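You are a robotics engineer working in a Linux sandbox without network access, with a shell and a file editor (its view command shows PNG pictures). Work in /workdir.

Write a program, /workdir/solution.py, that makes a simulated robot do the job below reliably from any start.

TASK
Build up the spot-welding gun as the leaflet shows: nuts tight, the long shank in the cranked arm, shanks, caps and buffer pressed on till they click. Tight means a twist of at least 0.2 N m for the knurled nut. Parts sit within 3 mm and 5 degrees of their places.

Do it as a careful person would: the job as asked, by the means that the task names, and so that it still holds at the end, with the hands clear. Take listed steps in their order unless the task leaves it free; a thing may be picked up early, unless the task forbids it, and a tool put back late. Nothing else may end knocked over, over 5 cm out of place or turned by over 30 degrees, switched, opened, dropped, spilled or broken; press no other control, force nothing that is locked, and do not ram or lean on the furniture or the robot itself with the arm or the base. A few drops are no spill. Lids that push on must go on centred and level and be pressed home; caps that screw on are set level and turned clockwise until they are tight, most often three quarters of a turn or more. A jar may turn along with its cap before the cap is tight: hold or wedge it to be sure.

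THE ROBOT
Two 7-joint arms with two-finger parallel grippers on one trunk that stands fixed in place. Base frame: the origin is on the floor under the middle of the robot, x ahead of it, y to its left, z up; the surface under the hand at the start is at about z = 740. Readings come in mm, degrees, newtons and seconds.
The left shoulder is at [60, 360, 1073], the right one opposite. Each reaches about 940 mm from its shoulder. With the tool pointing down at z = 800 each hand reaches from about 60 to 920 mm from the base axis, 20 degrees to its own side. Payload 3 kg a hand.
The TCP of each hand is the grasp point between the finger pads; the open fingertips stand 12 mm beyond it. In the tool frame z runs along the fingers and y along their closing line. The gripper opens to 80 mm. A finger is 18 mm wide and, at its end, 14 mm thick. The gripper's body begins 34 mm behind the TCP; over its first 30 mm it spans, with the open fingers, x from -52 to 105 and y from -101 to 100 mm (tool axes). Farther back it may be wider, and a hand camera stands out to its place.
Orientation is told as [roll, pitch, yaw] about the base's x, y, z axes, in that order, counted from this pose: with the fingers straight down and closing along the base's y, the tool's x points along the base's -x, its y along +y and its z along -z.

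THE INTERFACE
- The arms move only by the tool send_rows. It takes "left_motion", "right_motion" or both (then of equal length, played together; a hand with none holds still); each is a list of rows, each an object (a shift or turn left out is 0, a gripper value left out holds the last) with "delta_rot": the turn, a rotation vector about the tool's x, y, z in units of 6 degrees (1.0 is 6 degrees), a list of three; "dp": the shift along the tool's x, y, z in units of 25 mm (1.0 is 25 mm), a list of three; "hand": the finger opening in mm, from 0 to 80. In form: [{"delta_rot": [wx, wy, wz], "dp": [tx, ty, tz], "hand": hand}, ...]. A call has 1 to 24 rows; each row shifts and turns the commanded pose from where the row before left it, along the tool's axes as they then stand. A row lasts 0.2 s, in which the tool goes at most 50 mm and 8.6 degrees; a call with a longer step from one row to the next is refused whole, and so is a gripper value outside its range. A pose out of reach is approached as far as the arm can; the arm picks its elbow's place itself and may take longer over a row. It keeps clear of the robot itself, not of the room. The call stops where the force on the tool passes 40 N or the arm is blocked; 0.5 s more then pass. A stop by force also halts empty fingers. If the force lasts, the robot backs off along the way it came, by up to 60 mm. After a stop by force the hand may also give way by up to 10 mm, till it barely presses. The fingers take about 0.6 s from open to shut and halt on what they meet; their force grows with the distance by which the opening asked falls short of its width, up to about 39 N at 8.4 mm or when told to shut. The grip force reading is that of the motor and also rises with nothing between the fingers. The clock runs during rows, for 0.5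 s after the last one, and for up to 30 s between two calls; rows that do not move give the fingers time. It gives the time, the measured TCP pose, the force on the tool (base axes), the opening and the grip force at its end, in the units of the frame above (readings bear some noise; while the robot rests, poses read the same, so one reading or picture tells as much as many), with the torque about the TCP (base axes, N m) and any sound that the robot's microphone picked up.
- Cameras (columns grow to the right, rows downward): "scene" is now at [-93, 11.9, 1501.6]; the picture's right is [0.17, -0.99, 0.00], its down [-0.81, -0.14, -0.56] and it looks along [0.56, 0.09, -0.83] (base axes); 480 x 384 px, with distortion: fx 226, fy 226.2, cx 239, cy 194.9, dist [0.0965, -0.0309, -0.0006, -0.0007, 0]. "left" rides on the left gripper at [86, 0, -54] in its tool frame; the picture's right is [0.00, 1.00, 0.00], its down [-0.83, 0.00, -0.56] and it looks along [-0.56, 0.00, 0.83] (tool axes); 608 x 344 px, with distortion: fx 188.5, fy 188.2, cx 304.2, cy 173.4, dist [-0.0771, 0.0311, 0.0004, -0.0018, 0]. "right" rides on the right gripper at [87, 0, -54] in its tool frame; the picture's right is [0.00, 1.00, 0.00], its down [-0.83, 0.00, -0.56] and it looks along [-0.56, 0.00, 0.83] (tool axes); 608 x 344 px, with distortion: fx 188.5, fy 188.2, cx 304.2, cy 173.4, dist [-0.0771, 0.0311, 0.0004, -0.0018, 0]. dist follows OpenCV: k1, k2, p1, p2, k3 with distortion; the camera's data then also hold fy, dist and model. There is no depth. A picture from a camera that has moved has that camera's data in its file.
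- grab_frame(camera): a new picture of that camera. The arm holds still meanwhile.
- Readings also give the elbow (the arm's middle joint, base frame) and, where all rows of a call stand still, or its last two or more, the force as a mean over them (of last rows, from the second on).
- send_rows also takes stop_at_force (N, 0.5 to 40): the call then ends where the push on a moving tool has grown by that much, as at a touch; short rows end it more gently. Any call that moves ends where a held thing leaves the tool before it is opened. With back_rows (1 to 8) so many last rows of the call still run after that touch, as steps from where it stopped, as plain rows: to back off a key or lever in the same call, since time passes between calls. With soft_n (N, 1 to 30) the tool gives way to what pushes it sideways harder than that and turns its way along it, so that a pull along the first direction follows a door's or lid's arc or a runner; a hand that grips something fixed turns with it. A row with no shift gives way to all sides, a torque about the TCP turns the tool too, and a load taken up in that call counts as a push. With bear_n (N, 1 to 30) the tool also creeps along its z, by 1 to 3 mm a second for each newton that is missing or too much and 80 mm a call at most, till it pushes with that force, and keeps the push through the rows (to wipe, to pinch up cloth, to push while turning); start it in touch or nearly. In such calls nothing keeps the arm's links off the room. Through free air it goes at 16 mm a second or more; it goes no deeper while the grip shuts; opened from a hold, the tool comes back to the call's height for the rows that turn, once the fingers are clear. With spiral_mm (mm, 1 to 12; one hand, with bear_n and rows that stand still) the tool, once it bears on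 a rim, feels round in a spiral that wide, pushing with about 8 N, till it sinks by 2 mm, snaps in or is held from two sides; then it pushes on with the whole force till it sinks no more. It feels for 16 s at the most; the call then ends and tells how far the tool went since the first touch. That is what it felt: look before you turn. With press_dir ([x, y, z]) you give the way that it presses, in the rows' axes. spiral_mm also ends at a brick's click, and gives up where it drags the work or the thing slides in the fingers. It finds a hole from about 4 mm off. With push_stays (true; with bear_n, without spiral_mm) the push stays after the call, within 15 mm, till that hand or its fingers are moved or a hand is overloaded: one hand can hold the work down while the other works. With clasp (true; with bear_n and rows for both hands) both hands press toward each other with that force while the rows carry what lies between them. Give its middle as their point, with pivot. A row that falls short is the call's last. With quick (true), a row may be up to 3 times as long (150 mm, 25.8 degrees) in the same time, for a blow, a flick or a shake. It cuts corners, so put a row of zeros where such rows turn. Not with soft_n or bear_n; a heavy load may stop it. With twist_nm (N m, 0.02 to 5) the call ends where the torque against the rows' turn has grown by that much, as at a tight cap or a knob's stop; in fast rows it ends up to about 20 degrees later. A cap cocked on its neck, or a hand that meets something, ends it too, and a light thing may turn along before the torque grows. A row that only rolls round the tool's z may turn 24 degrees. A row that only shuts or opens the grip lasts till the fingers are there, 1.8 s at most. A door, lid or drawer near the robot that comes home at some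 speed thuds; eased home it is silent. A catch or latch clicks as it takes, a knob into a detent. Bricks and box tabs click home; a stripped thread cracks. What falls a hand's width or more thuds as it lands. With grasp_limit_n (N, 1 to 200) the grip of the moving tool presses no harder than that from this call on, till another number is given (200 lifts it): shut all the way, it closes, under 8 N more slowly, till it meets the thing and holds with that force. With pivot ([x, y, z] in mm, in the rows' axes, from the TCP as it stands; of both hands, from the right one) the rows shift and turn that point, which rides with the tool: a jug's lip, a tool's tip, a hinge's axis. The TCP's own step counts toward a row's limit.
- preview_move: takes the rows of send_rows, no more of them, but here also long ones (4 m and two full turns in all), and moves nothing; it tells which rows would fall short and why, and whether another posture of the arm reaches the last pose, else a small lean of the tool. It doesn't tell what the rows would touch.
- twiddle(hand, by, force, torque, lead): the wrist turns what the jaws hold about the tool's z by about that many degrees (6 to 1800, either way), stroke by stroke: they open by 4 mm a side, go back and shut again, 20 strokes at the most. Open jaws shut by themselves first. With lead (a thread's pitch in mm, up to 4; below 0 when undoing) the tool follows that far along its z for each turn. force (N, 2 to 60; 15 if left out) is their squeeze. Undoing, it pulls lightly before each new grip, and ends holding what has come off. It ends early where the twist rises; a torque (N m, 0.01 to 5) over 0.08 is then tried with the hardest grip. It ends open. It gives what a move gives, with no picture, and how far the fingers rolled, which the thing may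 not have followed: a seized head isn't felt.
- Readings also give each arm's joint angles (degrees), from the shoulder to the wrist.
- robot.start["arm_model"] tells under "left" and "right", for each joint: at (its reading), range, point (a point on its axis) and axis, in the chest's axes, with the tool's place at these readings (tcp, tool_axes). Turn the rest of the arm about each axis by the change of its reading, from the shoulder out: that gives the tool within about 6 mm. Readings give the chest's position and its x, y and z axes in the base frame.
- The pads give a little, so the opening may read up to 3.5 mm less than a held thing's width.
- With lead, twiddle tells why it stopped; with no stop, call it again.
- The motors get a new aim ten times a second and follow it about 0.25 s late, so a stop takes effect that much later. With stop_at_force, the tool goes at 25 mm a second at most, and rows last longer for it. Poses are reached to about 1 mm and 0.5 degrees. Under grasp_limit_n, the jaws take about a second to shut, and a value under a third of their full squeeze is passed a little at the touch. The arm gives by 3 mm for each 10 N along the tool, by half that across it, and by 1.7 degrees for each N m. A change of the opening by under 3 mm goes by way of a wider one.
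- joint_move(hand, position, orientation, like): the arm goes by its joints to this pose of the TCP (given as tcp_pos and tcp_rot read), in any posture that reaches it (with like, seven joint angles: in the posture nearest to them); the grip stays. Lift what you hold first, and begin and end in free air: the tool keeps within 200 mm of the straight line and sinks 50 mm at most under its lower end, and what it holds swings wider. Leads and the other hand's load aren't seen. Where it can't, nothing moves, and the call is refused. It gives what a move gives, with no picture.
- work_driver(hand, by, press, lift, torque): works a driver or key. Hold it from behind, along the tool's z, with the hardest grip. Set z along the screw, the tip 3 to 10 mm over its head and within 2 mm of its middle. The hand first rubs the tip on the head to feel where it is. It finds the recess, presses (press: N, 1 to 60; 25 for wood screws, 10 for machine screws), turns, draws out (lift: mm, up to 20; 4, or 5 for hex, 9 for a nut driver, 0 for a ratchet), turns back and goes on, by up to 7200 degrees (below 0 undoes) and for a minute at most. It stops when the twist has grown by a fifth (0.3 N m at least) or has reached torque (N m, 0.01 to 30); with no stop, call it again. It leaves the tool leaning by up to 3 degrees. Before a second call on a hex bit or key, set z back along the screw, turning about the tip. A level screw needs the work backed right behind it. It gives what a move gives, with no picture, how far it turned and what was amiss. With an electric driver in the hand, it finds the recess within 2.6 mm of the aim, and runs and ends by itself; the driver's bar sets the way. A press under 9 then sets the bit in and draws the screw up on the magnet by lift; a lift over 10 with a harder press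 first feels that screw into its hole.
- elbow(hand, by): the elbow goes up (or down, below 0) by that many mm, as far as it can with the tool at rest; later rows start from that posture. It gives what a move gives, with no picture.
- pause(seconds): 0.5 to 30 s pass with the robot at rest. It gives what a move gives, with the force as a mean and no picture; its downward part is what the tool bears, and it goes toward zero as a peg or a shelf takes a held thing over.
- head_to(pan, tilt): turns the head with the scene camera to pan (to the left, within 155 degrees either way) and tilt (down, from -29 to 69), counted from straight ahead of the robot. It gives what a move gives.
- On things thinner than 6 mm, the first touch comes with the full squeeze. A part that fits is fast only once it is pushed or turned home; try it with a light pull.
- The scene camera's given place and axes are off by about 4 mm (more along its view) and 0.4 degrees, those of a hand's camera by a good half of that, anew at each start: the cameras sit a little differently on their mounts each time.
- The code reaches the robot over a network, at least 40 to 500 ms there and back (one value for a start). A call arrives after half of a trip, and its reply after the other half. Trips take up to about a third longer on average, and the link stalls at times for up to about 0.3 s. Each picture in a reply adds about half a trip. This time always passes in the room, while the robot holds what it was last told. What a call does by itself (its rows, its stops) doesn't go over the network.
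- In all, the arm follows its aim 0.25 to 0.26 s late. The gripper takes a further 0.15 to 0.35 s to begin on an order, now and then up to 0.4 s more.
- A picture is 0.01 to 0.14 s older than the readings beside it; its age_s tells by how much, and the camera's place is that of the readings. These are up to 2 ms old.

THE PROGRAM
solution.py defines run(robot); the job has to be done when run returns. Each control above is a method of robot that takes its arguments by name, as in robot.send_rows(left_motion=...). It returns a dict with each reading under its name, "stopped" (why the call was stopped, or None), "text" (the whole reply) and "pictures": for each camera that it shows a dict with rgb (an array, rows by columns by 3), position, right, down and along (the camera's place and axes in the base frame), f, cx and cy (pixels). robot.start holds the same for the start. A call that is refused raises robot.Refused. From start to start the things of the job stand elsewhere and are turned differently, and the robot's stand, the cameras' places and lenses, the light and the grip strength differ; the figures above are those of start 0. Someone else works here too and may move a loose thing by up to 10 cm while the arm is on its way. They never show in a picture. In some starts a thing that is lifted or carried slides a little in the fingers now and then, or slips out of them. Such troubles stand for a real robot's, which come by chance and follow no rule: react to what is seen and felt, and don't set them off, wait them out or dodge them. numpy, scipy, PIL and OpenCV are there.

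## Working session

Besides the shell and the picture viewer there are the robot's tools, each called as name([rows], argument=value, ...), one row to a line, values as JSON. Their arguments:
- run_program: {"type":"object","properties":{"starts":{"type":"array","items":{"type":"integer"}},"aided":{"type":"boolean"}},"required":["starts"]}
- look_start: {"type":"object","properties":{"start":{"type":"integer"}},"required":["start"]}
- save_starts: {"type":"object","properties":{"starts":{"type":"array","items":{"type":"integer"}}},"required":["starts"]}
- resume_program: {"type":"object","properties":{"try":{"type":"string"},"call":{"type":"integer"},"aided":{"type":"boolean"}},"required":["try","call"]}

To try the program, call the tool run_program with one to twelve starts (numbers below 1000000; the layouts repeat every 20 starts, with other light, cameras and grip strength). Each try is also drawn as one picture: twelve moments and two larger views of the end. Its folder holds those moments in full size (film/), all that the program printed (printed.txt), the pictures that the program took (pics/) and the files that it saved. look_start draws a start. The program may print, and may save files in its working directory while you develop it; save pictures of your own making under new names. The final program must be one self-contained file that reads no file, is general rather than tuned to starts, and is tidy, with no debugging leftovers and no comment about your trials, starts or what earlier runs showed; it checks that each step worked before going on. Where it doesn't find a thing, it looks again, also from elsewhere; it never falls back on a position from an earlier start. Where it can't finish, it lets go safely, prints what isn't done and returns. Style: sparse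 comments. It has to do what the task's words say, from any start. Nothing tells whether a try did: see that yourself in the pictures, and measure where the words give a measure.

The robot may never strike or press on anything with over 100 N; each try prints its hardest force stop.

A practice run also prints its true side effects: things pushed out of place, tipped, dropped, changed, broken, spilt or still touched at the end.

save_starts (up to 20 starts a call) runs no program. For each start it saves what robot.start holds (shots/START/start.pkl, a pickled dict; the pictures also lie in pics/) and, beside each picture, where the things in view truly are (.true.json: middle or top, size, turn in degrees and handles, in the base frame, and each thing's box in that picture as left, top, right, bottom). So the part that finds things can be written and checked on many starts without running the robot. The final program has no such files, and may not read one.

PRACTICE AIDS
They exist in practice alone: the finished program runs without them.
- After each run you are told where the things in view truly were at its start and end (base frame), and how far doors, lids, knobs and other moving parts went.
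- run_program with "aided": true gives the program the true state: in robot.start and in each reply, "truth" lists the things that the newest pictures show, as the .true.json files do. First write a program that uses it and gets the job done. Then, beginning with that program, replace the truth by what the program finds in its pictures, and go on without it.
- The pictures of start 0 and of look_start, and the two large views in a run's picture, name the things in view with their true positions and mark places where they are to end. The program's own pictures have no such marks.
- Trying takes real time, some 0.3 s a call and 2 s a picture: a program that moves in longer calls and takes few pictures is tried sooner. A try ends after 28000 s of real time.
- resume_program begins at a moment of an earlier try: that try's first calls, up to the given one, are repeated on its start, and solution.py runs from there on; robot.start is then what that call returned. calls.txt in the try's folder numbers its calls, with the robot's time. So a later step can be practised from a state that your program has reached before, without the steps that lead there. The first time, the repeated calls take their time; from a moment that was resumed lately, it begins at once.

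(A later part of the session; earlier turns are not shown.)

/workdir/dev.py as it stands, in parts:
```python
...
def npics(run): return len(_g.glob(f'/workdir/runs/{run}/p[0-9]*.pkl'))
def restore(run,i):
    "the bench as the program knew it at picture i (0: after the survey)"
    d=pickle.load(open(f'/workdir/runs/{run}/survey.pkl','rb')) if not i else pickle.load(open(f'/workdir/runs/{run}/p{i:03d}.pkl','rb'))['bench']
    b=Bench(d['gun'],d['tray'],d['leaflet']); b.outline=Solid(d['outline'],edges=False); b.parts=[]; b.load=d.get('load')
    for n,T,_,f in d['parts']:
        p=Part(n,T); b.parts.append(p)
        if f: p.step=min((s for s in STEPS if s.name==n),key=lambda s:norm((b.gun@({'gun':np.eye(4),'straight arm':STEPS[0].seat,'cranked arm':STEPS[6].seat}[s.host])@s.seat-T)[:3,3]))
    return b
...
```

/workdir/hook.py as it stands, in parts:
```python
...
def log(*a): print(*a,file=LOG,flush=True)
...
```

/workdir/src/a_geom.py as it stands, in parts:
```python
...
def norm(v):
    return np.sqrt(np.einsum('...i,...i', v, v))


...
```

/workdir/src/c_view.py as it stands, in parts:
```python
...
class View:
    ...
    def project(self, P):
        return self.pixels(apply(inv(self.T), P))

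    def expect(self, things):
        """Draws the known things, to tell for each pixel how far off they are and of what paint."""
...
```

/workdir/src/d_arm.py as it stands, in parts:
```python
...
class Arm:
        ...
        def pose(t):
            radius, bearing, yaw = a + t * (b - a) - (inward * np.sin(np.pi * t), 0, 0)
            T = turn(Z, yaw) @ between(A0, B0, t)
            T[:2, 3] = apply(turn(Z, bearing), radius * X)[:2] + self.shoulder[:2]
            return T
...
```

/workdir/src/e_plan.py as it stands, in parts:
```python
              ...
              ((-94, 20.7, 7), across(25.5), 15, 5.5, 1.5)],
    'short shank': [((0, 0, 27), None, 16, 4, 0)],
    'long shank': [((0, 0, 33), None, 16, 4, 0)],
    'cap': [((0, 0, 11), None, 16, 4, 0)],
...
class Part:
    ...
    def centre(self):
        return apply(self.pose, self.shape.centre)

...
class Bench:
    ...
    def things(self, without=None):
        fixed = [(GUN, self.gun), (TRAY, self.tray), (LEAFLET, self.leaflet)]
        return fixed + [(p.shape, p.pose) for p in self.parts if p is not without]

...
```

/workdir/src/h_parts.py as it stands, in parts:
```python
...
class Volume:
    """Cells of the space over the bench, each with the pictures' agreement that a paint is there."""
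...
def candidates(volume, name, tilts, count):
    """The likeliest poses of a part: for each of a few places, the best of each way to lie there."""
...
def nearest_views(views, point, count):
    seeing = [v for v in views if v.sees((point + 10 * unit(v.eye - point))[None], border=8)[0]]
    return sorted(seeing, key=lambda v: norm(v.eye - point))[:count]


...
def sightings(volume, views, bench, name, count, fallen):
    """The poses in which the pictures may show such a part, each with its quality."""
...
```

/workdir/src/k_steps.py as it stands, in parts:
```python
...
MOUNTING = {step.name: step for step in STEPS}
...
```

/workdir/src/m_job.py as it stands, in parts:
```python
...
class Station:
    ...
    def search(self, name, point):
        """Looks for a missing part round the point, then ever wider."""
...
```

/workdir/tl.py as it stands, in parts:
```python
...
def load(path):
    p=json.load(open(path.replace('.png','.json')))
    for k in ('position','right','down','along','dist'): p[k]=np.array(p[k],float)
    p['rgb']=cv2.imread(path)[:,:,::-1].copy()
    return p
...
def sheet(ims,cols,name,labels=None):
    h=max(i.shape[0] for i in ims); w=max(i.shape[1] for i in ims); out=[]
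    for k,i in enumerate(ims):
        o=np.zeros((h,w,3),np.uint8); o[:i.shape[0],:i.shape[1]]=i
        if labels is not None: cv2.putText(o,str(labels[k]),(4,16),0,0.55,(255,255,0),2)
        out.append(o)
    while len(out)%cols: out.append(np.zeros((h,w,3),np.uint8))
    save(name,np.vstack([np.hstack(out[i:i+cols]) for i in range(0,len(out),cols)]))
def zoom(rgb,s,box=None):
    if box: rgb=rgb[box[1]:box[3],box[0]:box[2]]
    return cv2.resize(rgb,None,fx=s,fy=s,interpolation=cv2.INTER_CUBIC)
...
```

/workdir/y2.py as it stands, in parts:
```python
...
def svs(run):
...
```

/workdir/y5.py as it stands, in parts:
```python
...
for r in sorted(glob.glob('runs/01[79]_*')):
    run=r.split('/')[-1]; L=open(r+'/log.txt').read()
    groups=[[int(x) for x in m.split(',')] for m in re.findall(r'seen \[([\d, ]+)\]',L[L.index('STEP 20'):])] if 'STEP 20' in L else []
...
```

```bash
cd /workdir && export OMP_NUM_THREADS=1 PYTHONPATH=.:$PYTHONPATH && cat > y6.py <<'E'
from dev import *
import glob
for r in sorted(glob.glob('runs/019_*')):
    run=r.split('/')[-1]; L=open(r+'/log.txt').read().split('\n'); b=restore(run,npics(run))
    for i,l in enumerate(L):
        if l.startswith(' !reseat'):
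            j=i-1
            while "'grasp_limit_n': 15" not in L[j]: j-=1
            seat=b.seat(MOUNTING['long shank' if 'long' in l else 'short shank']); R=seat[:3,:3]
            rows=[]; p0=None
            up=np.cross(np.cross(R[:,2],Z),R[:,2]); side=np.cross(R[:,2],Z); M=np.array([R[:,2],side,Z])
            for m in L[j-2:i]:
                g=re.search(r't[\d.]+ \[([^\]]*)\] r\[[^\]]*\] F\[([^\]]*)\].*gap ([\d.]+)',m)
                if not g: continue
                p,f=(np.array(x.split(),float) for x in g.groups()[:2])
                if p0 is None: p0=p
                if float(g[3])>20: break
                d=M@(p-p0); f=M@f
                rows.append('%.1f(%.0f|%.0f,%.0f)%s'%(d[0],*f,'*' if 'snap' in m or 'pop' in m else ''))
            print(run[-2:],l[9:14],l[l.index('['):].replace("'",''),' '.join(rows).replace('-0,','0,').replace('-0|','0|').replace('-0)','0)'))
E
python y6.py
```

```text
64 short [snap, pop, snap] 
64 long  [snap, pop, snap] 0.0(0|3,1) 0.0(1|0,0) 0.1(0|0,0) 1.4(1|1,0) 3.1(0|0,-1) 4.2(0|1,0) 5.5(-1|2,0) 6.8(0|1,0) 8.0(0|0,0) 9.1(0|2,-1) 8.2(1|1,0) 7.2(1|0,-1) 5.9(1|1,0) 4.5(0|1,0) 2.9(0|0,0) 1.5(0|1,0) 0.5(0|0,0) 0.0(2|1,1) -1.4(3|2,2)* -1.4(0|1,1)
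65 long  [snap, pop] 0.0(1|1,0) 0.0(-1|0,-1) 0.8(0|0,1) 1.7(0|0,0) 3.3(0|0,-1) 4.5(0|0,-1) 5.4(0|1,0) 7.0(0|1,0) 8.4(0|0,-1) 9.4(1|1,0) 10.8(0|0,0) 8.9(0|0,0) 8.5(1|0,1) 6.3(-1|0,0) 5.4(0|0,0) 3.9(0|0,0) 2.9(0|-2,0) 1.3(0|-1,0) 0.1(2|2,0) -0.4(2|1,0) -1.1(3|-1,3) -1.6(2|-1,1) -2.2(2|-1,0) -2.7(3|-1,2) -3.2(3|-1,0) -3.8(5|-2,2) -4.4(4|-1,0) -4.9(6|-1,1) -5.2(6|-2,1) -6.0(6|0,2) -6.6(6|-1,2) -7.0(7|-3,2) -7.0(5|-1,1) -6.7(1|0,-3) -6.6(0|-1,0)
65 long  [snap, pop, snap] 0.0(0|2,2) 0.1(0|1,1) 0.1(-1|1,0) 1.6(1|1,1) 2.5(0|1,0) 3.8(-1|2,0) 5.1(0|2,0) 6.3(-1|2,-1) 7.5(0|1,0) 9.5(0|1,0) 8.0(0|0,0) 6.7(0|0,1) 5.3(2|1,0) 5.3(0|0,0) 3.6(1|2,1) 2.2(0|0,0) 0.9(1|1,0) -0.3(0|0,0) -1.4(2|1,0) -1.9(2|0,1) -3.1(1|3,0)* -3.1(0|0,0)
67 short [snap, pop] 0.0(1|1,0) 0.1(1|0,1) 0.1(0|1,0) 1.1(0|0,0) 2.0(-1|0,0) 3.2(1|1,0) 4.8(0|0,0) 4.1(-1|1,1) 2.6(0|0,0) 1.5(0|1,0) -0.1(0|0,0) -1.0(1|0,0) -1.7(1|0,0) -2.4(5|1,0) -2.5(6|-1,1) -2.6(6|1,0) -3.3(8|0,0) -3.3(6|2,0) -2.8(2|0,3) -2.8(1|2,1)
68 short [snap, pop] 
69 short [snap, pop] 0.0(0|-3,0) 1.1(0|0,0) 1.1(0|0,0) 1.9(0|0,1) 3.0(0|0,0) 3.8(1|0,0) 5.0(1|0,0) 6.0(0|0,0) 4.5(-1|1,-1) 3.8(0|0,0) 2.9(1|0,0) 1.5(0|0,1) 0.0(1|0,1) -1.2(1|-1,3) -1.3(0|1,0) -2.1(2|0,0) -2.1(3|1,1) -2.2(6|2,0) -2.3(8|2,0) -2.3(7|-1,1) -2.1(2|1,1) -2.1(2|0,0) -2.1(0|0,1)
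69 short [snap, pop, snap] 0.0(1|2,0) -0.1(4|0,0) -0.1(3|0,1) 0.1(-2|2,0)* 0.1(-2|2,1) 0.1(-1|-3,-2) 0.1(1|-2,-1) 0.1(2|-1,0)
70 short [snap, pop] 0.0(0|0,0) 0.0(0|0,0) 0.0(0|0,1) 1.7(0|0,0) 2.6(0|1,-1) 3.9(0|0,0) 4.8(1|0,0) 3.8(0|0,-1) 2.3(0|1,1) 0.9(1|0,0) -0.3(1|3,0) -1.0(3|1,-1) -1.1(3|1,1) -1.1(5|0,1) -1.2(10|1,0) -1.2(3|1,1) -1.2(2|0,2)
70 long  [snap, pop] 
70 long  [snap, pop, snap] 0.0(1|2,0) -0.1(0|1,0) -0.0(0|1,0) 1.3(0|0,0) 2.2(-1|1,0) 3.6(0|-1,0) 5.5(-1|0,0) 6.4(0|0,0) 7.6(0|-1,-1) 8.8(0|-1,0) 7.9(0|-1,-1) 6.7(0|1,0) 5.2(0|0,-1) 4.0(1|-1,0) 2.9(-1|1,-1) 1.9(1|-1,0) 0.1(-1|0,0) -0.6(1|-1,-1) -2.5(4|-2,-1)* -2.5(-2|0,1) -2.3(0|0,3) -2.3(0|0,0)
72 long  [snap, pop, snap] 0.0(-1|3,2) -0.0(0|1,0) 0.1(0|0,0)
73 short [snap, pop] 
73 short [snap, pop] 
73 long  [snap, pop, pop, snap] 0.0(0|2,-1)* 0.0(0|0,0) 0.1(-1|0,1) 1.1(1|0,0) 1.6(-1|0,3) 3.2(0|0,1) 4.7(1|0,1) 5.9(0|0,-1) 6.7(1|1,0) 7.9(1|0,0) 8.9(0|-1,-1) 7.6(0|1,2) 6.8(1|-2,1) 6.0(-1|-1,0) 4.1(0|0,-1) 3.0(0|0,1) 2.2(0|-1,1) 1.0(2|1,2) 0.6(3|0,1) 0.3(2|0,0) -1.1(3|0,0)* -1.1(0|-1,-1)
73 short [snap, pop, pop, snap, snap] 0.0(3|0,2) 0.2(1|1,0) 0.4(2|0,0) 1.2(-1|0,2) 2.0(0|-1,1) 3.3(-1|-1,0) 4.4(0|0,0) 4.4(-1|0,0) 5.1(1|0,0) 4.1(1|0,0) 2.7(0|-1,1) 1.4(1|1,0) 0.4(1|0,0) -0.4(3|0,0) -0.4(3|0,0) -1.0(3|-1,2)* -1.0(3|2,1) -1.0(3|2,2) -1.0(3|1,1) -1.0(-1|0,3) -1.1(3|2,2) -1.0(1|3,-1)
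73 long  [snap, pop, snap] 0.0(1|0,0) 0.0(1|0,0) -0.1(0|2,-1) 0.8(-1|0,-1) 2.4(0|0,0) 3.2(0|0,1) 4.6(-1|1,0) 5.7(0|1,-1) 7.6(0|1,0) 9.2(-1|1,0) 7.2(0|0,0) 6.3(0|0,-1) 4.4(-1|0,-2) 3.6(0|-1,-2) 1.8(0|1,-2) 1.0(0|0,-1) 0.1(2|0,-1) -1.6(3|-1,0)* -1.7(0|1,-2)
74 long  [snap, pop] 0.0(1|0,0) 0.8(0|1,1) 0.8(0|0,0) 1.6(0|1,0) 2.5(-1|1,0) 4.7(0|1,0) 5.5(0|2,0) 6.7(0|0,0) 7.8(0|0,0) 9.0(0|-1,1) 10.0(0|0,1) 9.2(3|1,0) 7.3(0|2,1) 6.9(1|0,-1) 5.1(0|2,0) 3.9(-1|-1,0) 2.8(0|-2,1) 1.9(0|-1,1) -0.1(2|-1,4) -1.0(3|1,3) -1.1(-1|1,0) -1.9(2|0,1) -2.4(4|1,0) -3.5(5|0,1) -4.6(5|0,0) -5.1(5|-2,0) -5.5(4|1,1) -5.6(4|1,0) -5.7(3|1,-1) -6.1(6|0,1) -6.4(6|-2,1) -6.9(8|1,2) -6.8(4|-1,1) -6.8(3|-1,0) -6.5(2|1,0) -6.1(1|-4,0) -5.8(0|0,0)
74 long  [snap, pop, snap] 0.0(0|2,1) 0.1(0|1,0) 0.2(1|1,0) 1.2(0|1,1) 3.0(0|-1,-2) 3.9(-1|2,0) 5.7(0|1,0) 7.0(0|2,0) 8.4(0|0,0) 9.8(-1|0,-1) 8.5(0|2,-1) 7.3(0|0,-1) 6.3(1|0,-1) 5.0(-1|0,0) 4.2(1|0,0) 3.3(1|-5,1) 1.1(-1|0,2) 0.4(1|-2,0) 0.0(2|-2,0) -0.6(2|0,-2) -1.8(3|1,0)* -1.5(-2|2,0) -1.3(-2|2,0) -1.3(-3|2,0) -1.3(0|1,3) -1.3(-1|1,3) -1.3(-1|0,0)
```

```bash
cd /workdir && for r in 64 65 66 67 68 69 70 72 73 74 75; do echo "== $r"; python lg.py 019_start$r 13 | grep -v "approach\|search\|review\|elbow\|STEP\|fast" | sed "s/'//g; s/misses  //; s/drop 0 //; s/calls [0-9]* //; s/ pitch.*//" | sed 's/  */ /g' | cut -c1-130; done; cat /tmp/y4_*.txt | grep -v "missing \[\] changed \[\]"; cat /tmp/y4_*.txt | wc -l
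```

```text
== 64
 choose 1.7 fit L0/0 y-45 shunt [472.5 541.2 747.7] t0 <T[0.5 0.8 -0.7] t0 y0> 0s
 take gap 16.2/16.0 q0.68 <T[-0.7 0.9 -1.1] t0 y0>
 register p94 host [-1.8 0.9 35.0] -1.0 <T[0.3 -0.0 0.3] t0 y0>
 hold p94 1.04/0.71 [0.2 -0.3 -0.4] [0.3 0.3 0.0] <T[-0.4 0.3 -1.5] t0 y0>
 push at [0.9 0.2 2.0] []
 hold p95 1.04/0.74 [0.0 -0.2 -0.4] [-0.6 0.6 -0.3] <T[-0.6 1.0 -1.9] t0 y0>
 seen [96] h0.4 q0.84 <T[0.1 0.9 0.3] t0 y0>
== 65
 choose 1.6 fit L0/0 y-16 shunt [490.0 578.6 746.4] t0 <T[-1.0 0.4 0.6] t0 y0> 0s
 take gap 17.0/16.0 q0.65 <T[-0.1 -1.5 0.4] t0 y-0>
 register p134 host [-1.0 0.9 35.0] 0.7 <T[-0.1 -1.1 1.0] t0 y-1>
 hold p134 1.04/0.67 [0.0 -0.7 -1.4] [-0.1 -0.2 -0.0] <T[-0.8 -0.7 -0.8] t0 y0>
 push at [-0.9 -0.2 2.1] []
 hold p135 1.04/0.70 [-0.1 -0.3 -0.2] [-0.3 0.1 0.1] <T[0.0 -0.7 -1.1] t0 y-0>
 seen [136] h2.0 q0.82 <T[-0.3 -0.7 1.0] t0 y-0>
== 66
 choose 2.0 fit L0/0 y-39 shunt [437.8 392.4 748.6] t0 <T[0.2 -0.4 -1.6] t0 y0> 0s
 take gap 16.2/16.0 q0.69 <T[0.2 -0.8 -1.8] t0 y-0>
 register p99 host [-1.0 -0.0 35.0] 0.1 <T[0.4 -1.0 -0.7] t0 y-0>
 hold p99 1.03/0.71 [-0.0 -0.7 -0.6] [0.0 0.4 0.1] <T[0.8 -0.9 -1.8] t0 y0>
 push at [-1.4 -0.7 2.1] []
 !hold p100 1.04/0.74 [-0.0 -0.0 -3.8] [-3.8 -1.5 0.1] <T[0.2 -1.3 -1.9] t5 y-0>
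 !not true [-0.2 -0.1 7.4]
 !set_down
 choose 1.2 fit R0/0 y-241 shunt [351.2 50.3 748.3] t0 <T[0.8 -0.3 -1.3] t0 y0> 0s
 take gap 16.6/16.0 q0.44 <T[0.1 -1.9 -1.4] t0 y-2>
 register p106 host [-0.8 0.1 35.0] -0.3 <T[-0.3 -0.5 -0.7] t0 y0>
 hold p106 1.61/0.71 [1.2 0.6 -0.8] [1.6 -1.1 1.9] <T[0.6 -0.4 -2.2] t1 y-1>
 push at [0.9 -0.4 0.4] []
 hold p107 1.02/0.73 [-0.2 0.4 -1.4] [1.7 -0.8 0.4] <T[0.6 -0.3 -2.4] t0 y0>
 seen [108] h0.8 q0.81 <T[-0.2 -0.5 -0.7] t0 y-0>
== 67
 choose 11.5 fit L-10/0 y5 shunt [781.1 698.2 748.3] t0 <T[0.9 -1.2 -1.3] t0 y-1> 3s
 take gap 14.1/14.0 q0.71 <T[0.1 -1.0 -1.3] t0 y-0>
 register p125 host [-1.1 -0.8 35.0] -0.8 <T[-0.3 -1.2 -0.0] t0 y1>
 hold p125 1.01/0.72 [0.1 0.2 -0.6] [0.8 0.5 0.1] <T[0.5 -0.6 -1.7] t0 y-0>
 push at [-0.5 -0.0 0.8] []
 hold p126 1.01/0.73 [-0.1 0.0 -0.6] [0.7 0.8 -0.0] <T[0.4 -1.1 -2.1] t0 y0>
 seen [127] h1.1 q0.81 <T[-0.2 -1.3 -0.0] t0 y-0>
== 68
 choose 1.9 fit L0/0 y-76 shunt [653.0 462.8 748.6] t0 <T[1.0 0.2 -1.6] t0 y-0> 0s
 take gap 16.0/16.0 q0.31 <T[-1.5 2.2 -1.7] t0 y4>
 register p130 host [-0.7 0.6 35.0] 0.5 <T[0.4 -0.8 -0.4] t0 y-0>
 !hold p130 2.30/0.71 [3.1 -1.1 -0.3] [0.3 0.1 -3.8] <T[0.1 -0.3 -1.8] t0 y-0>
 !push at [-0.8 0.5 2.4] misses [-0.5 0.8] []
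 hold p131 1.00/0.71 [-0.3 -0.3 -1.8] [-2.9 0.5 0.1] <T[-0.1 -0.5 -1.7] t3 y-0>
 !not true [0.3 0.4 4.0]
 !set_down
 choose 2.1 fit L0/0 y-31 shunt [448.8 148.6 748.4] t0 <T[0.2 0.4 -1.4] t0 y-0> 0s
 take gap 13.9/14.0 q0.65 <T[-1.0 -0.3 -1.5] t0 y1>
 register p137 host [-0.6 0.8 35.0] 0.4 <T[0.1 -0.6 -0.4] t0 y-0>
 hold p137 1.06/0.69 [0.7 -0.4 -1.1] [0.1 -0.1 -0.8] <T[-0.1 -0.3 -2.7] t0 y-0>
 push at [0.0 1.2 2.3] []
 hold p138 0.99/0.69 [0.1 -0.2 -0.8] [-1.0 -0.5 -0.4] <T[0.0 -0.3 -3.3] t0 y-1>
 seen [139] h2.0 q0.77 <T[0.9 -0.5 -0.4] t0 y-0>
== 69
 choose 1.3 fit L0/0 y4 shunt [528.5 475.2 747.0] t0 <T[-0.5 -0.2 -0.0] t0 y1> 0s
 take gap 16.4/16.0 q0.48 <T[-2.6 -0.3 -0.5] t0 y-1>
 register p96 host [-1.1 0.5 35.0] 0.2 <T[-1.9 -0.5 0.2] t0 y-0>
 !hold p96 1.49/0.72 [1.9 0.8 -1.6] [2.5 -0.7 2.0] <T[-1.1 -0.9 -2.3] t0 y0>
 push at [0.5 0.1 0.2] []
 hold p97 1.04/0.75 [0.1 0.2 -2.2] [2.3 -0.8 -0.1] <T[-1.2 -1.1 -1.8] t0 y1>
 seen [98] h1.1 q0.80 <T[-1.9 -1.1 0.2] t0 y-0>
== 70
 choose 7.0 drag left [-31.8 31.8] True shunt [687.9 440.6 747.6] t0 <T[0.1 0.4 -0.6] t0 y0> 6s
 slid [-31.3 31.5 0.0] of [-31.8 31.8 0.0]
 register p98 host [-0.5 -0.1 35.0] 0.3 <T[-0.5 0.4 -0.3] t0 y-0>
 choose 1.2 fit L0/0 y-37 shunt [657.3 472.9 747.6] t0 <T[-0.3 0.1 -0.6] t0 y-0> 0s
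 take gap 16.7/16.0 q0.64 <T[-0.1 0.6 -0.9] t0 y-1>
 register p101 host [-0.3 0.0 35.0] 0.5 <T[-0.3 0.6 -0.3] t0 y-1>
 hold p101 1.13/0.72 [0.3 0.3 -1.6] [1.8 -0.4 0.8] <T[-0.4 0.6 -1.9] t0 y-0>
 push at [0.1 0.9 1.3] []
 hold p102 1.06/0.76 [-0.1 0.0 -1.2] [1.6 -0.5 0.1] <T[-0.6 0.8 -2.8] t1 y1>
 seen [103] h1.5 q0.81 <T[-0.3 0.3 -0.3] t0 y1>
== 72
 choose 1.6 fit L0/0 y-37 shunt [660.0 493.1 747.8] t0 <T[-1.0 -0.1 -0.8] t0 y-1> 0s
 take gap 16.0/16.0 q0.63 <T[-0.7 -0.6 -0.8] t0 y-0>
 register p93 host [-0.7 -0.2 35.0] -0.3 <T[-1.0 -0.9 0.0] t0 y-1>
 hold p93 1.12/0.71 [0.6 -0.7 -1.3] [-0.4 0.1 -0.3] <T[-0.8 -0.0 -1.7] t0 y0>
 !push at [0.1 0.4 1.8] misses [0.3 0.1] [0.2 0.6] [-0.7 -0.6] [0.5 -0.8] [-1.4 0.5] []
 hold p94 1.01/0.71 [-0.2 -0.2 -1.3] [-2.1 1.2 0.0] <T[-0.8 0.5 -1.5] t3 y1>
 seen [95] h1.2 q0.81 <T[-2.1 -0.0 0.0] t0 y1>
== 73
 choose 1.3 fit L0/0 y-21 shunt [690.2 337.5 747.6] t0 <T[-0.2 0.5 -0.6] t0 y-1> 0s
 take gap 16.5/16.0 q0.62 <T[-0.3 1.3 -0.6] t0 y-0>
 register p89 host [-1.0 0.3 35.0] -1.0 <T[-0.7 0.8 0.1] t0 y0>
 hold p89 1.23/0.77 [0.1 0.5 -1.3] [1.9 -0.5 0.5] <T[0.2 1.4 -1.6] t0 y-0>
 push at [0.4 0.1 1.1] []
 hold p90 1.03/0.79 [-0.1 -0.0 -1.4] [1.9 -0.9 0.0] <T[0.3 1.1 -2.2] t0 y1>
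 seen [91] h1.4 q0.81 <T[1.3 1.0 0.1] t0 y0>
== 74
 choose 1.4 fit L0/0 y-58 shunt [624.9 568.0 747.7] t0 <T[1.1 1.0 -0.7] t0 y-0> 0s
 take gap 16.0/16.0 q0.67 <T[-0.1 0.6 -0.9] t0 y-1>
 register p80 host [-1.1 0.8 35.0] -1.4 <T[0.0 0.7 -0.1] t0 y0>
 hold p80 1.16/0.77 [0.7 -0.0 -1.7] [2.1 -0.6 0.8] <T[1.4 0.7 -2.0] t0 y0>
 !push at [-0.1 0.0 2.1] misses [-0.2 0.5] [-0.6 -0.9] [2.0 -0.4] [-0.1 0.8] [0.9 -1.2] []
 !hold p81 0.57/0.77 [-16.7 1.8 3.4] [1.5 1.4 -19.6] <T[-10.0 -10.0 16.5] t18 y-19>
 !not true [-1.0 28.8 -0.6]
 !set_down
 choose 1.1 fit R0/0 y29 shunt [286.4 37.1 747.8] t0 <T[1.6 0.9 -0.8] t0 y0> 0s
 take gap 16.4/16.0 q0.52 <T[-1.2 -0.0 -0.9] t0 y-1>
 register p87 host [-1.1 0.6 35.0] -0.1 <T[0.2 -0.0 -0.1] t0 y0>
 hold p87 1.35/0.70 [1.3 0.9 -1.4] [2.8 -1.2 1.2] <T[1.0 0.4 -2.4] t0 y1>
 push at [-0.3 0.2 0.1] []
 hold p88 1.06/0.74 [0.2 0.3 -2.2] [2.0 -0.6 0.1] <T[0.5 -0.1 -2.3] t0 y1>
 seen [89] h1.3 q0.74 <T[0.5 0.4 -0.1] t0 y1>
== 75
 choose 1.5 fit L0/0 y18 shunt [608.9 481.8 748.0] t0 <T[-0.9 0.2 -1.0] t0 y0> 0s
 take gap 16.5/16.0 q0.71 <T[-0.6 0.3 -1.1] t0 y0>
 register p92 host [-1.5 0.8 35.0] -0.5 <T[-1.0 -0.5 0.3] t1 y-1>
 hold p92 1.02/0.73 [0.4 -0.5 -0.2] [0.4 0.6 -0.1] <T[-0.6 -1.3 -0.5] t0 y-0>
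 !push at [-1.7 0.5 3.6] misses [-0.4 1.0] [0.1 -0.6] [0.2 -0.3] []
 !hold p93 0.56/0.73 [-2.4 0.4 0.7] [-0.6 3.9 2.6] <T[-0.1 1.0 8.7] t14 y3>
 !not true [-1.8 -3.7 -1.7]
 !set_down
 choose 1.2 fit R0/0 y-238 shunt [349.9 2.4 747.6] t0 <T[-0.9 -0.4 -0.6] t0 y-0> 0s
 take gap 16.2/16.0 q0.45 <T[-0.0 -1.4 -0.8] t0 y-2>
 register p99 host [-1.5 0.7 35.0] -0.1 <T[-0.4 -1.6 0.3] t0 y-1>
 hold p99 1.60/0.71 [1.1 0.7 -0.8] [1.7 -0.9 2.0] <T[0.5 -0.4 -1.4] t0 y0>
 push at [0.1 -0.0 1.2] []
 hold p100 1.09/0.78 [-0.5 0.2 -1.1] [1.8 -0.8 0.1] <T[0.0 -0.6 -1.8] t0 y-0>
 seen [101] h1.4 q0.83 <T[0.1 0.1 0.3] t0 y-0>
015_start38 missing [] changed [('sleeve', array([378.,   7., 755.]), np.float64(1.0))] 43s
017_start42 missing ['sleeve'] changed [] 55s
22
```

```bash
cd /workdir && export OMP_NUM_THREADS=1 PYTHONPATH=.:$PYTHONPATH && cat > y7.py <<'E'
from y2 import *
ims=[];lab=[]
for run in sys.argv[1:]:
    b=restore(run,0); views=svs(run)
    tr=[t for i in range(1,21) for t in pickle.load(open(f'runs/{run}/p{i:03d}.pkl','rb'))['truth'] if 'sleeve' in t['name']]
    c=np.array(tr[0]['centre']) if tr else np.array([378,7,755.]); print(run,tr[:1],[p.centre for p in b.parts if p.name=='sleeve'])
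    b.parts=[]
    for v in views: v.expect(b.things())
    k=0
    for v in nearest_views(views,c,4):
        uv=v.project(c); lo=np.clip(uv-(50,40),0,v.size-(100,80)).astype(int)
        ims.append(gam(zoom(np.clip(v.img,0,255).astype(np.uint8),4,list(np.r_[lo,lo+(100,80)])),0.7)); lab.append('%d d%d'%(v.number,norm(v.eye-c)))
    vol=Volume(views,['grey'],b.outline,b.gun[:3,3],800,48)
    print([(round(q,2),p.centre.round().tolist(),round(p.pose[2,2])) for q,p in sightings(vol,views,b,'sleeve',12,False) if q>.3 or norm(p.centre-c)<10])
    print([T[:3,3].round().tolist() for T in candidates(vol,'sleeve',(0,),14)])
sheet(ims,4,'v/a.png',lab)
E
python y7.py 017_start42 015_start38 018_start61
```

```text
017_start42 [{'name': 'spacer sleeve', 'centre': [356.0, -400.0, 755.0], 'size': [20.0, 20.0, 30.0], 'yaw': -60.0, 'tilt': 0, 'foot_top_z': [740.0, 770.0]}] [array([ 356.1 , -400.46,  754.89])]
[(np.float64(0.44), [598.0, 228.0, 750.0], 0), (np.float64(0.44), [598.0, 228.0, 750.0], 0), (np.float64(0.47), [565.0, 237.0, 750.0], 0), (np.float64(0.47), [565.0, 237.0, 750.0], 0), (np.float64(0.34), [359.0, 376.0, 755.0], 1), (np.float64(0.3), [339.0, 457.0, 755.0], 1)]
[[356.0, -400.0, 752.0], [416.0, 444.0, 740.0], [604.0, 228.0, 740.0], [340.0, 456.0, 740.0], [652.0, -200.0, 740.0], [564.0, 236.0, 740.0], [360.0, 376.0, 740.0], [580.0, 168.0, 748.0], [404.0, 424.0, 740.0], [300.0, -572.0, 756.0], [300.0, 692.0, 740.0], [392.0, 408.0, 740.0], [360.0, 452.0, 740.0], [380.0, 392.0, 740.0]]
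015_start38 [{'name': 'spacer sleeve', 'centre': [377.0, 6.0, 755.0], 'size': [20.0, 20.0, 30.0], 'yaw': 169.0, 'tilt': 0, 'foot_top_z': [740.0, 770.0]}] [array([630.74, 269.  , 763.61])]
[(np.float64(0.39), [410.0, 481.0, 755.0], 1), (np.float64(0.32), [417.0, 407.0, 750.0], 0), (np.float64(0.31), [416.0, 407.0, 750.0], 0), (np.float64(0.33), [417.0, 399.0, 755.0], 1), (np.float64(0.41), [626.0, 381.0, 750.0], 0), (np.float64(0.4), [626.0, 380.0, 750.0], 0), (np.float64(0.34), [626.0, 384.0, 755.0], 1), (np.float64(0.33), [608.0, 414.0, 750.0], 0), (np.float64(0.33), [609.0, 414.0, 750.0], 0), (np.float64(0.37), [669.0, -199.0, 755.0], 1), (np.float64(0.33), [399.0, 414.0, 750.0], 0), (np.float64(0.32), [400.0, 414.0, 750.0], 0), (np.float64(0.77), [378.0, 7.0, 755.0], 1), (np.float64(0.3), [353.0, 417.0, 750.0], 0)]
[[408.0, 480.0, 740.0], [416.0, 400.0, 748.0], [668.0, -200.0, 740.0], [632.0, 268.0, 752.0], [628.0, 380.0, 740.0], [380.0, 8.0, 744.0], [496.0, 268.0, 748.0], [612.0, 416.0, 740.0], [396.0, 456.0, 744.0], [352.0, 436.0, 740.0], [388.0, 412.0, 756.0], [548.0, 184.0, 756.0], [352.0, 792.0, 740.0], [620.0, 252.0, 756.0]]
018_start61 [{'name': 'spacer sleeve', 'centre': [456.0, -290.0, 755.0], 'size': [20.0, 20.0, 30.0], 'yaw': 46.0, 'tilt': 0, 'foot_top_z': [740.0, 770.0]}] []
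[(np.float64(0.34), [474.0, 482.0, 750.0], 0), (np.float64(0.35), [474.0, 482.0, 750.0], 0), (np.float64(0.38), [443.0, 460.0, 750.0], 0), (np.float64(0.38), [443.0, 460.0, 750.0], 0), (np.float64(0.37), [591.0, 608.0, 750.0], 0), (np.float64(0.37), [591.0, 608.0, 750.0], 0), (np.float64(0.35), [514.0, 587.0, 750.0], 0), (np.float64(0.35), [514.0, 587.0, 750.0], 0), (np.float64(0.35), [515.0, 590.0, 755.0], 1), (np.float64(0.34), [582.0, 544.0, 750.0], 0), (np.float64(0.34), [582.0, 544.0, 750.0], 0), (np.float64(0.35), [583.0, 547.0, 755.0], 1), (np.float64(0.32), [399.0, -118.0, 755.0], 1)]
[[456.0, -292.0, 756.0], [592.0, 612.0, 740.0], [476.0, 488.0, 740.0], [400.0, -120.0, 740.0], [584.0, 544.0, 744.0], [440.0, 460.0, 740.0], [516.0, 592.0, 740.0], [456.0, 472.0, 744.0], [684.0, 300.0, 752.0], [380.0, 836.0, 748.0], [580.0, 596.0, 752.0], [400.0, 836.0, 740.0], [592.0, 580.0, 740.0], [564.0, 548.0, 752.0]]
```

View /workdir/v/a.png

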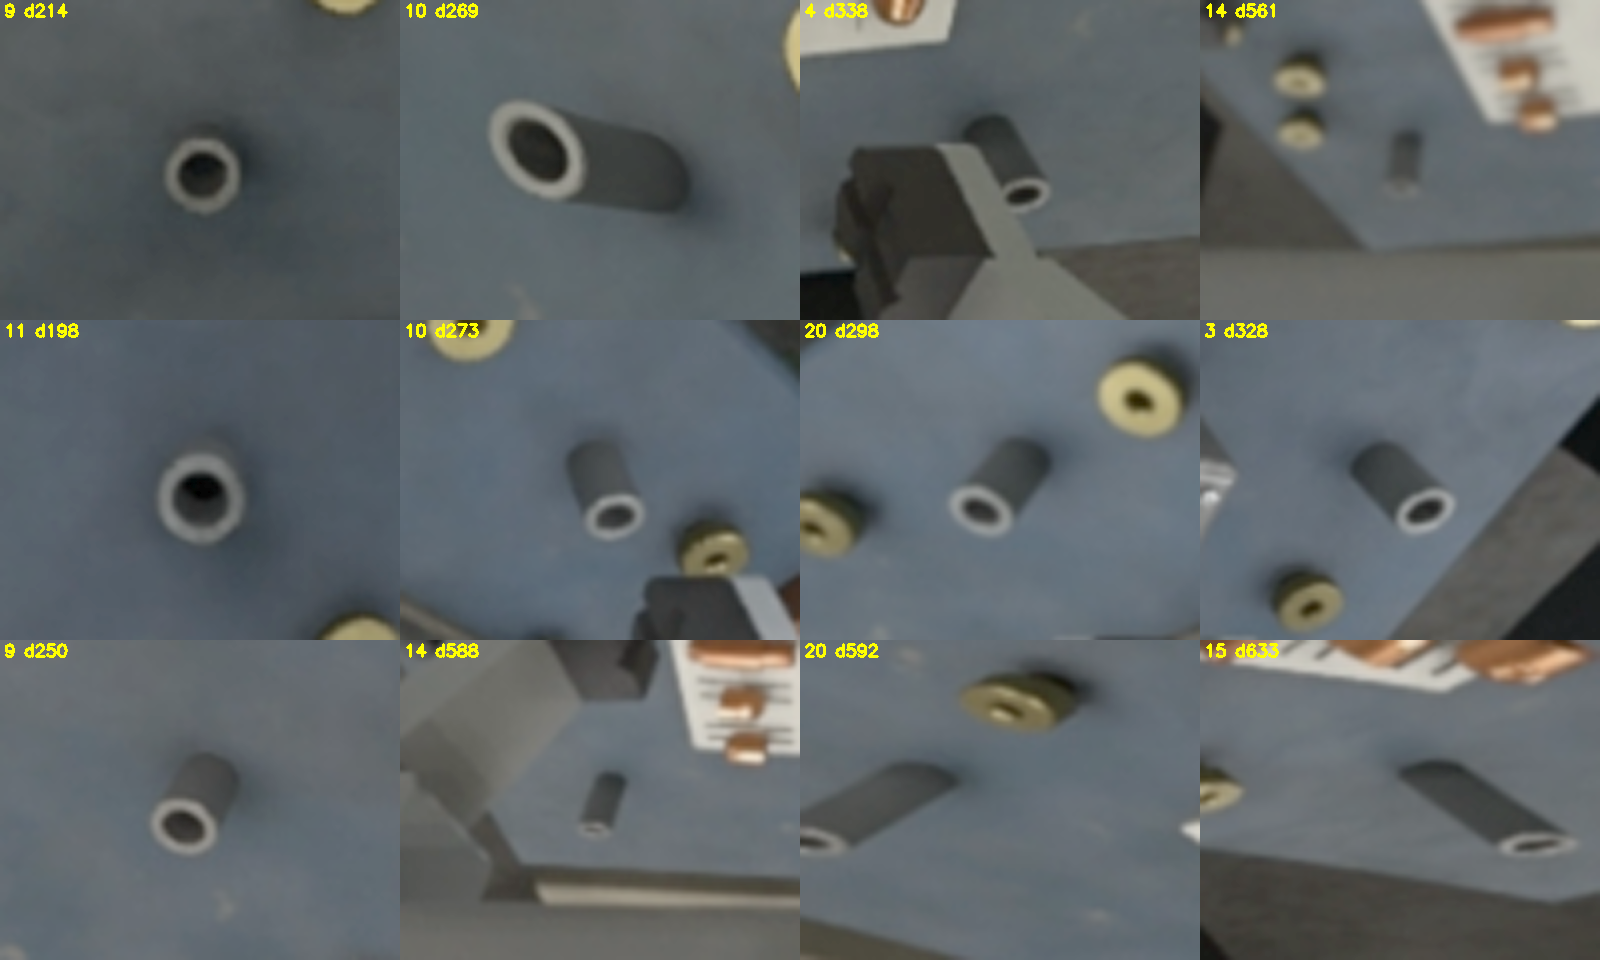

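```bash
cd /workdir && sed -n 140,175p src/e_plan.py; grep -n "def on_bench" -A6 src/*.py; grep -n "def best_way_in" -A28 src/e_plan.py; grep -n "def turned_about" -A5 src/a_geom.py; cat /tmp/y4_*.txt | grep -v "missing \[\] changed \[\]"; cat /tmp/y4_*.txt | wc -l
```

```text
    def admits(self, part):
        """Whether the part can lie so: it touches something, and is not sunk in a block of the gun. It may stand on a post."""
        P = apply(inv(self.gun) @ part.pose, np.vstack([part.shape.P[::3], part.shape.centre]))
        sunk = -min(s.distance(P).min() for s in GUN.solids if s.paint != 'steel' or s.radius > 35)
        air = min(part.floor - BENCH_LEVEL, self.obstacles(part.centre, part.shape.radius).clearance(part_bulk(part.name), part.pose))
        inside = any(other.shape.distance(apply(inv(other.pose), part.centre))[0] < 0 for other in self.parts if other.step)
        return sunk < 4.5 and air < 3.5 and part.floor > BENCH_LEVEL - 2.5 and not inside

    def margin(self, part, T):
        """How far inside the bench's edges the part would be."""
        return -self.outline.distance(apply(T, part.shape.points)).max()

    @contextlib.contextmanager
    def supposing(self, part, pose):
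        before, part.pose = part.pose, pose
        yield
        part.pose = before


def spun_to(pose, direction):
    """The pose of a round part, turned about its own axis till its y lies toward the direction."""
    return pose @ turn(Z, heading(direction @ pose[:3, :3]) - 90)


def on_bench(shape, T, level=BENCH_LEVEL):
    return shift(0, 0, level - apply(T, shape.points)[:, 2].min()) @ T


def crowding(clearance, needed=1.0):
    return np.inf if clearance < needed else 4 * (max(0, 9 - clearance) / 8) ** 2


def effort(arm, T):
    strain = arm.strain(T)
    return np.inf if strain > 1 else 2 * strain ** 2 + 2 * strain ** 6
src/e_plan.py:165:def on_bench(shape, T, level=BENCH_LEVEL):
src/e_plan.py-166-    return shift(0, 0, level - apply(T, shape.points)[:, 2].min()) @ T
src/e_plan.py-167-
src/e_plan.py-168-
src/e_plan.py-169-def crowding(clearance, needed=1.0):
src/e_plan.py-170-    return np.inf if clearance < needed else 4 * (max(0, 9 - clearance) / 8) ** 2
src/e_plan.py-171-
316:def best_way_in(grip, target, around, give=0):
317-    """The cost of bringing the held part to its place, the part's pose there, and how far over it to let go."""
318-    name, held, options, best = grip.part.name, grip.held, [], (np.inf, None, 0)
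319-    for spin in range(0, 360, 15) if name in ROUND else (0, 180) if name in TWO_WAY else (0,):
320-        tool = target @ turn(Z, spin) @ inv(held)
321-        lean = angle_between(tool[:3, 2], -Z)
322-        if lean < 70 and abs(tool[2, 1]) < 0.55:
323-            slant = (lean / 40) ** 2 + max(lean - 46, 0) / 3 + 6 * abs(tool[2, 1])
324-            options.append((effort(grip.arm, tool) + slant + grip.arm.awkwardness(tool), tool))
325-    for (cost, tool), drop in itertools.product(cheapest(options), DROPS.get(name, (0,))):
326-        if cost + drop / 8 < best[0]:
327-            cost += drop / 8 + room_cost(around, BENCH_LEVEL, shift(0, 0, drop + 2) @ tool, grip.width, (7,), give)[0] / 2
328-            if cost < best[0]:
329-                best = cost, tool @ held, drop
330-    return best
331-
332-
333-def plan_direct(bench, part, options, target, bound=np.inf):
334-    """The cost of the best grip that both lifts the part and brings it to the target, and that grip."""
335-    here, there = surroundings(bench, part), bench.obstacles(target[:3, 3], 330, part)
336-    ways, best = {}, (bound, None)
337-    for grip in options:
338-        if grip.cost >= best[0]:
339-            break
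340-        if grip.key not in ways:
341-            ways[grip.key] = best_way_in(grip, target, there)[0]
342-        if grip.cost + ways[grip.key] < best[0]:
343-            best = least(best, (grip.cost + ways[grip.key] + grip_room(here, grip), grip))
344-    return best if best[1] else (np.inf, None)
76:def turned_about(T, point, axis, angle=1.0):
77-    return shift(point) @ turn(axis, angle) @ shift(-np.asarray(point, float)) @ T
78-
79-
80-def between(A, B, t):
81-    T = A @ turn(rotvec(inv(A) @ B), t)
015_start38 missing [] changed [('sleeve', array([378.,   7., 755.]), np.float64(1.0))] 43s
017_start42 missing ['sleeve'] changed [] 55s
017_start48 missing ['cap'] changed [('buffer', array([827., -59., 750.]), np.float64(1.0))] 58s
24
```

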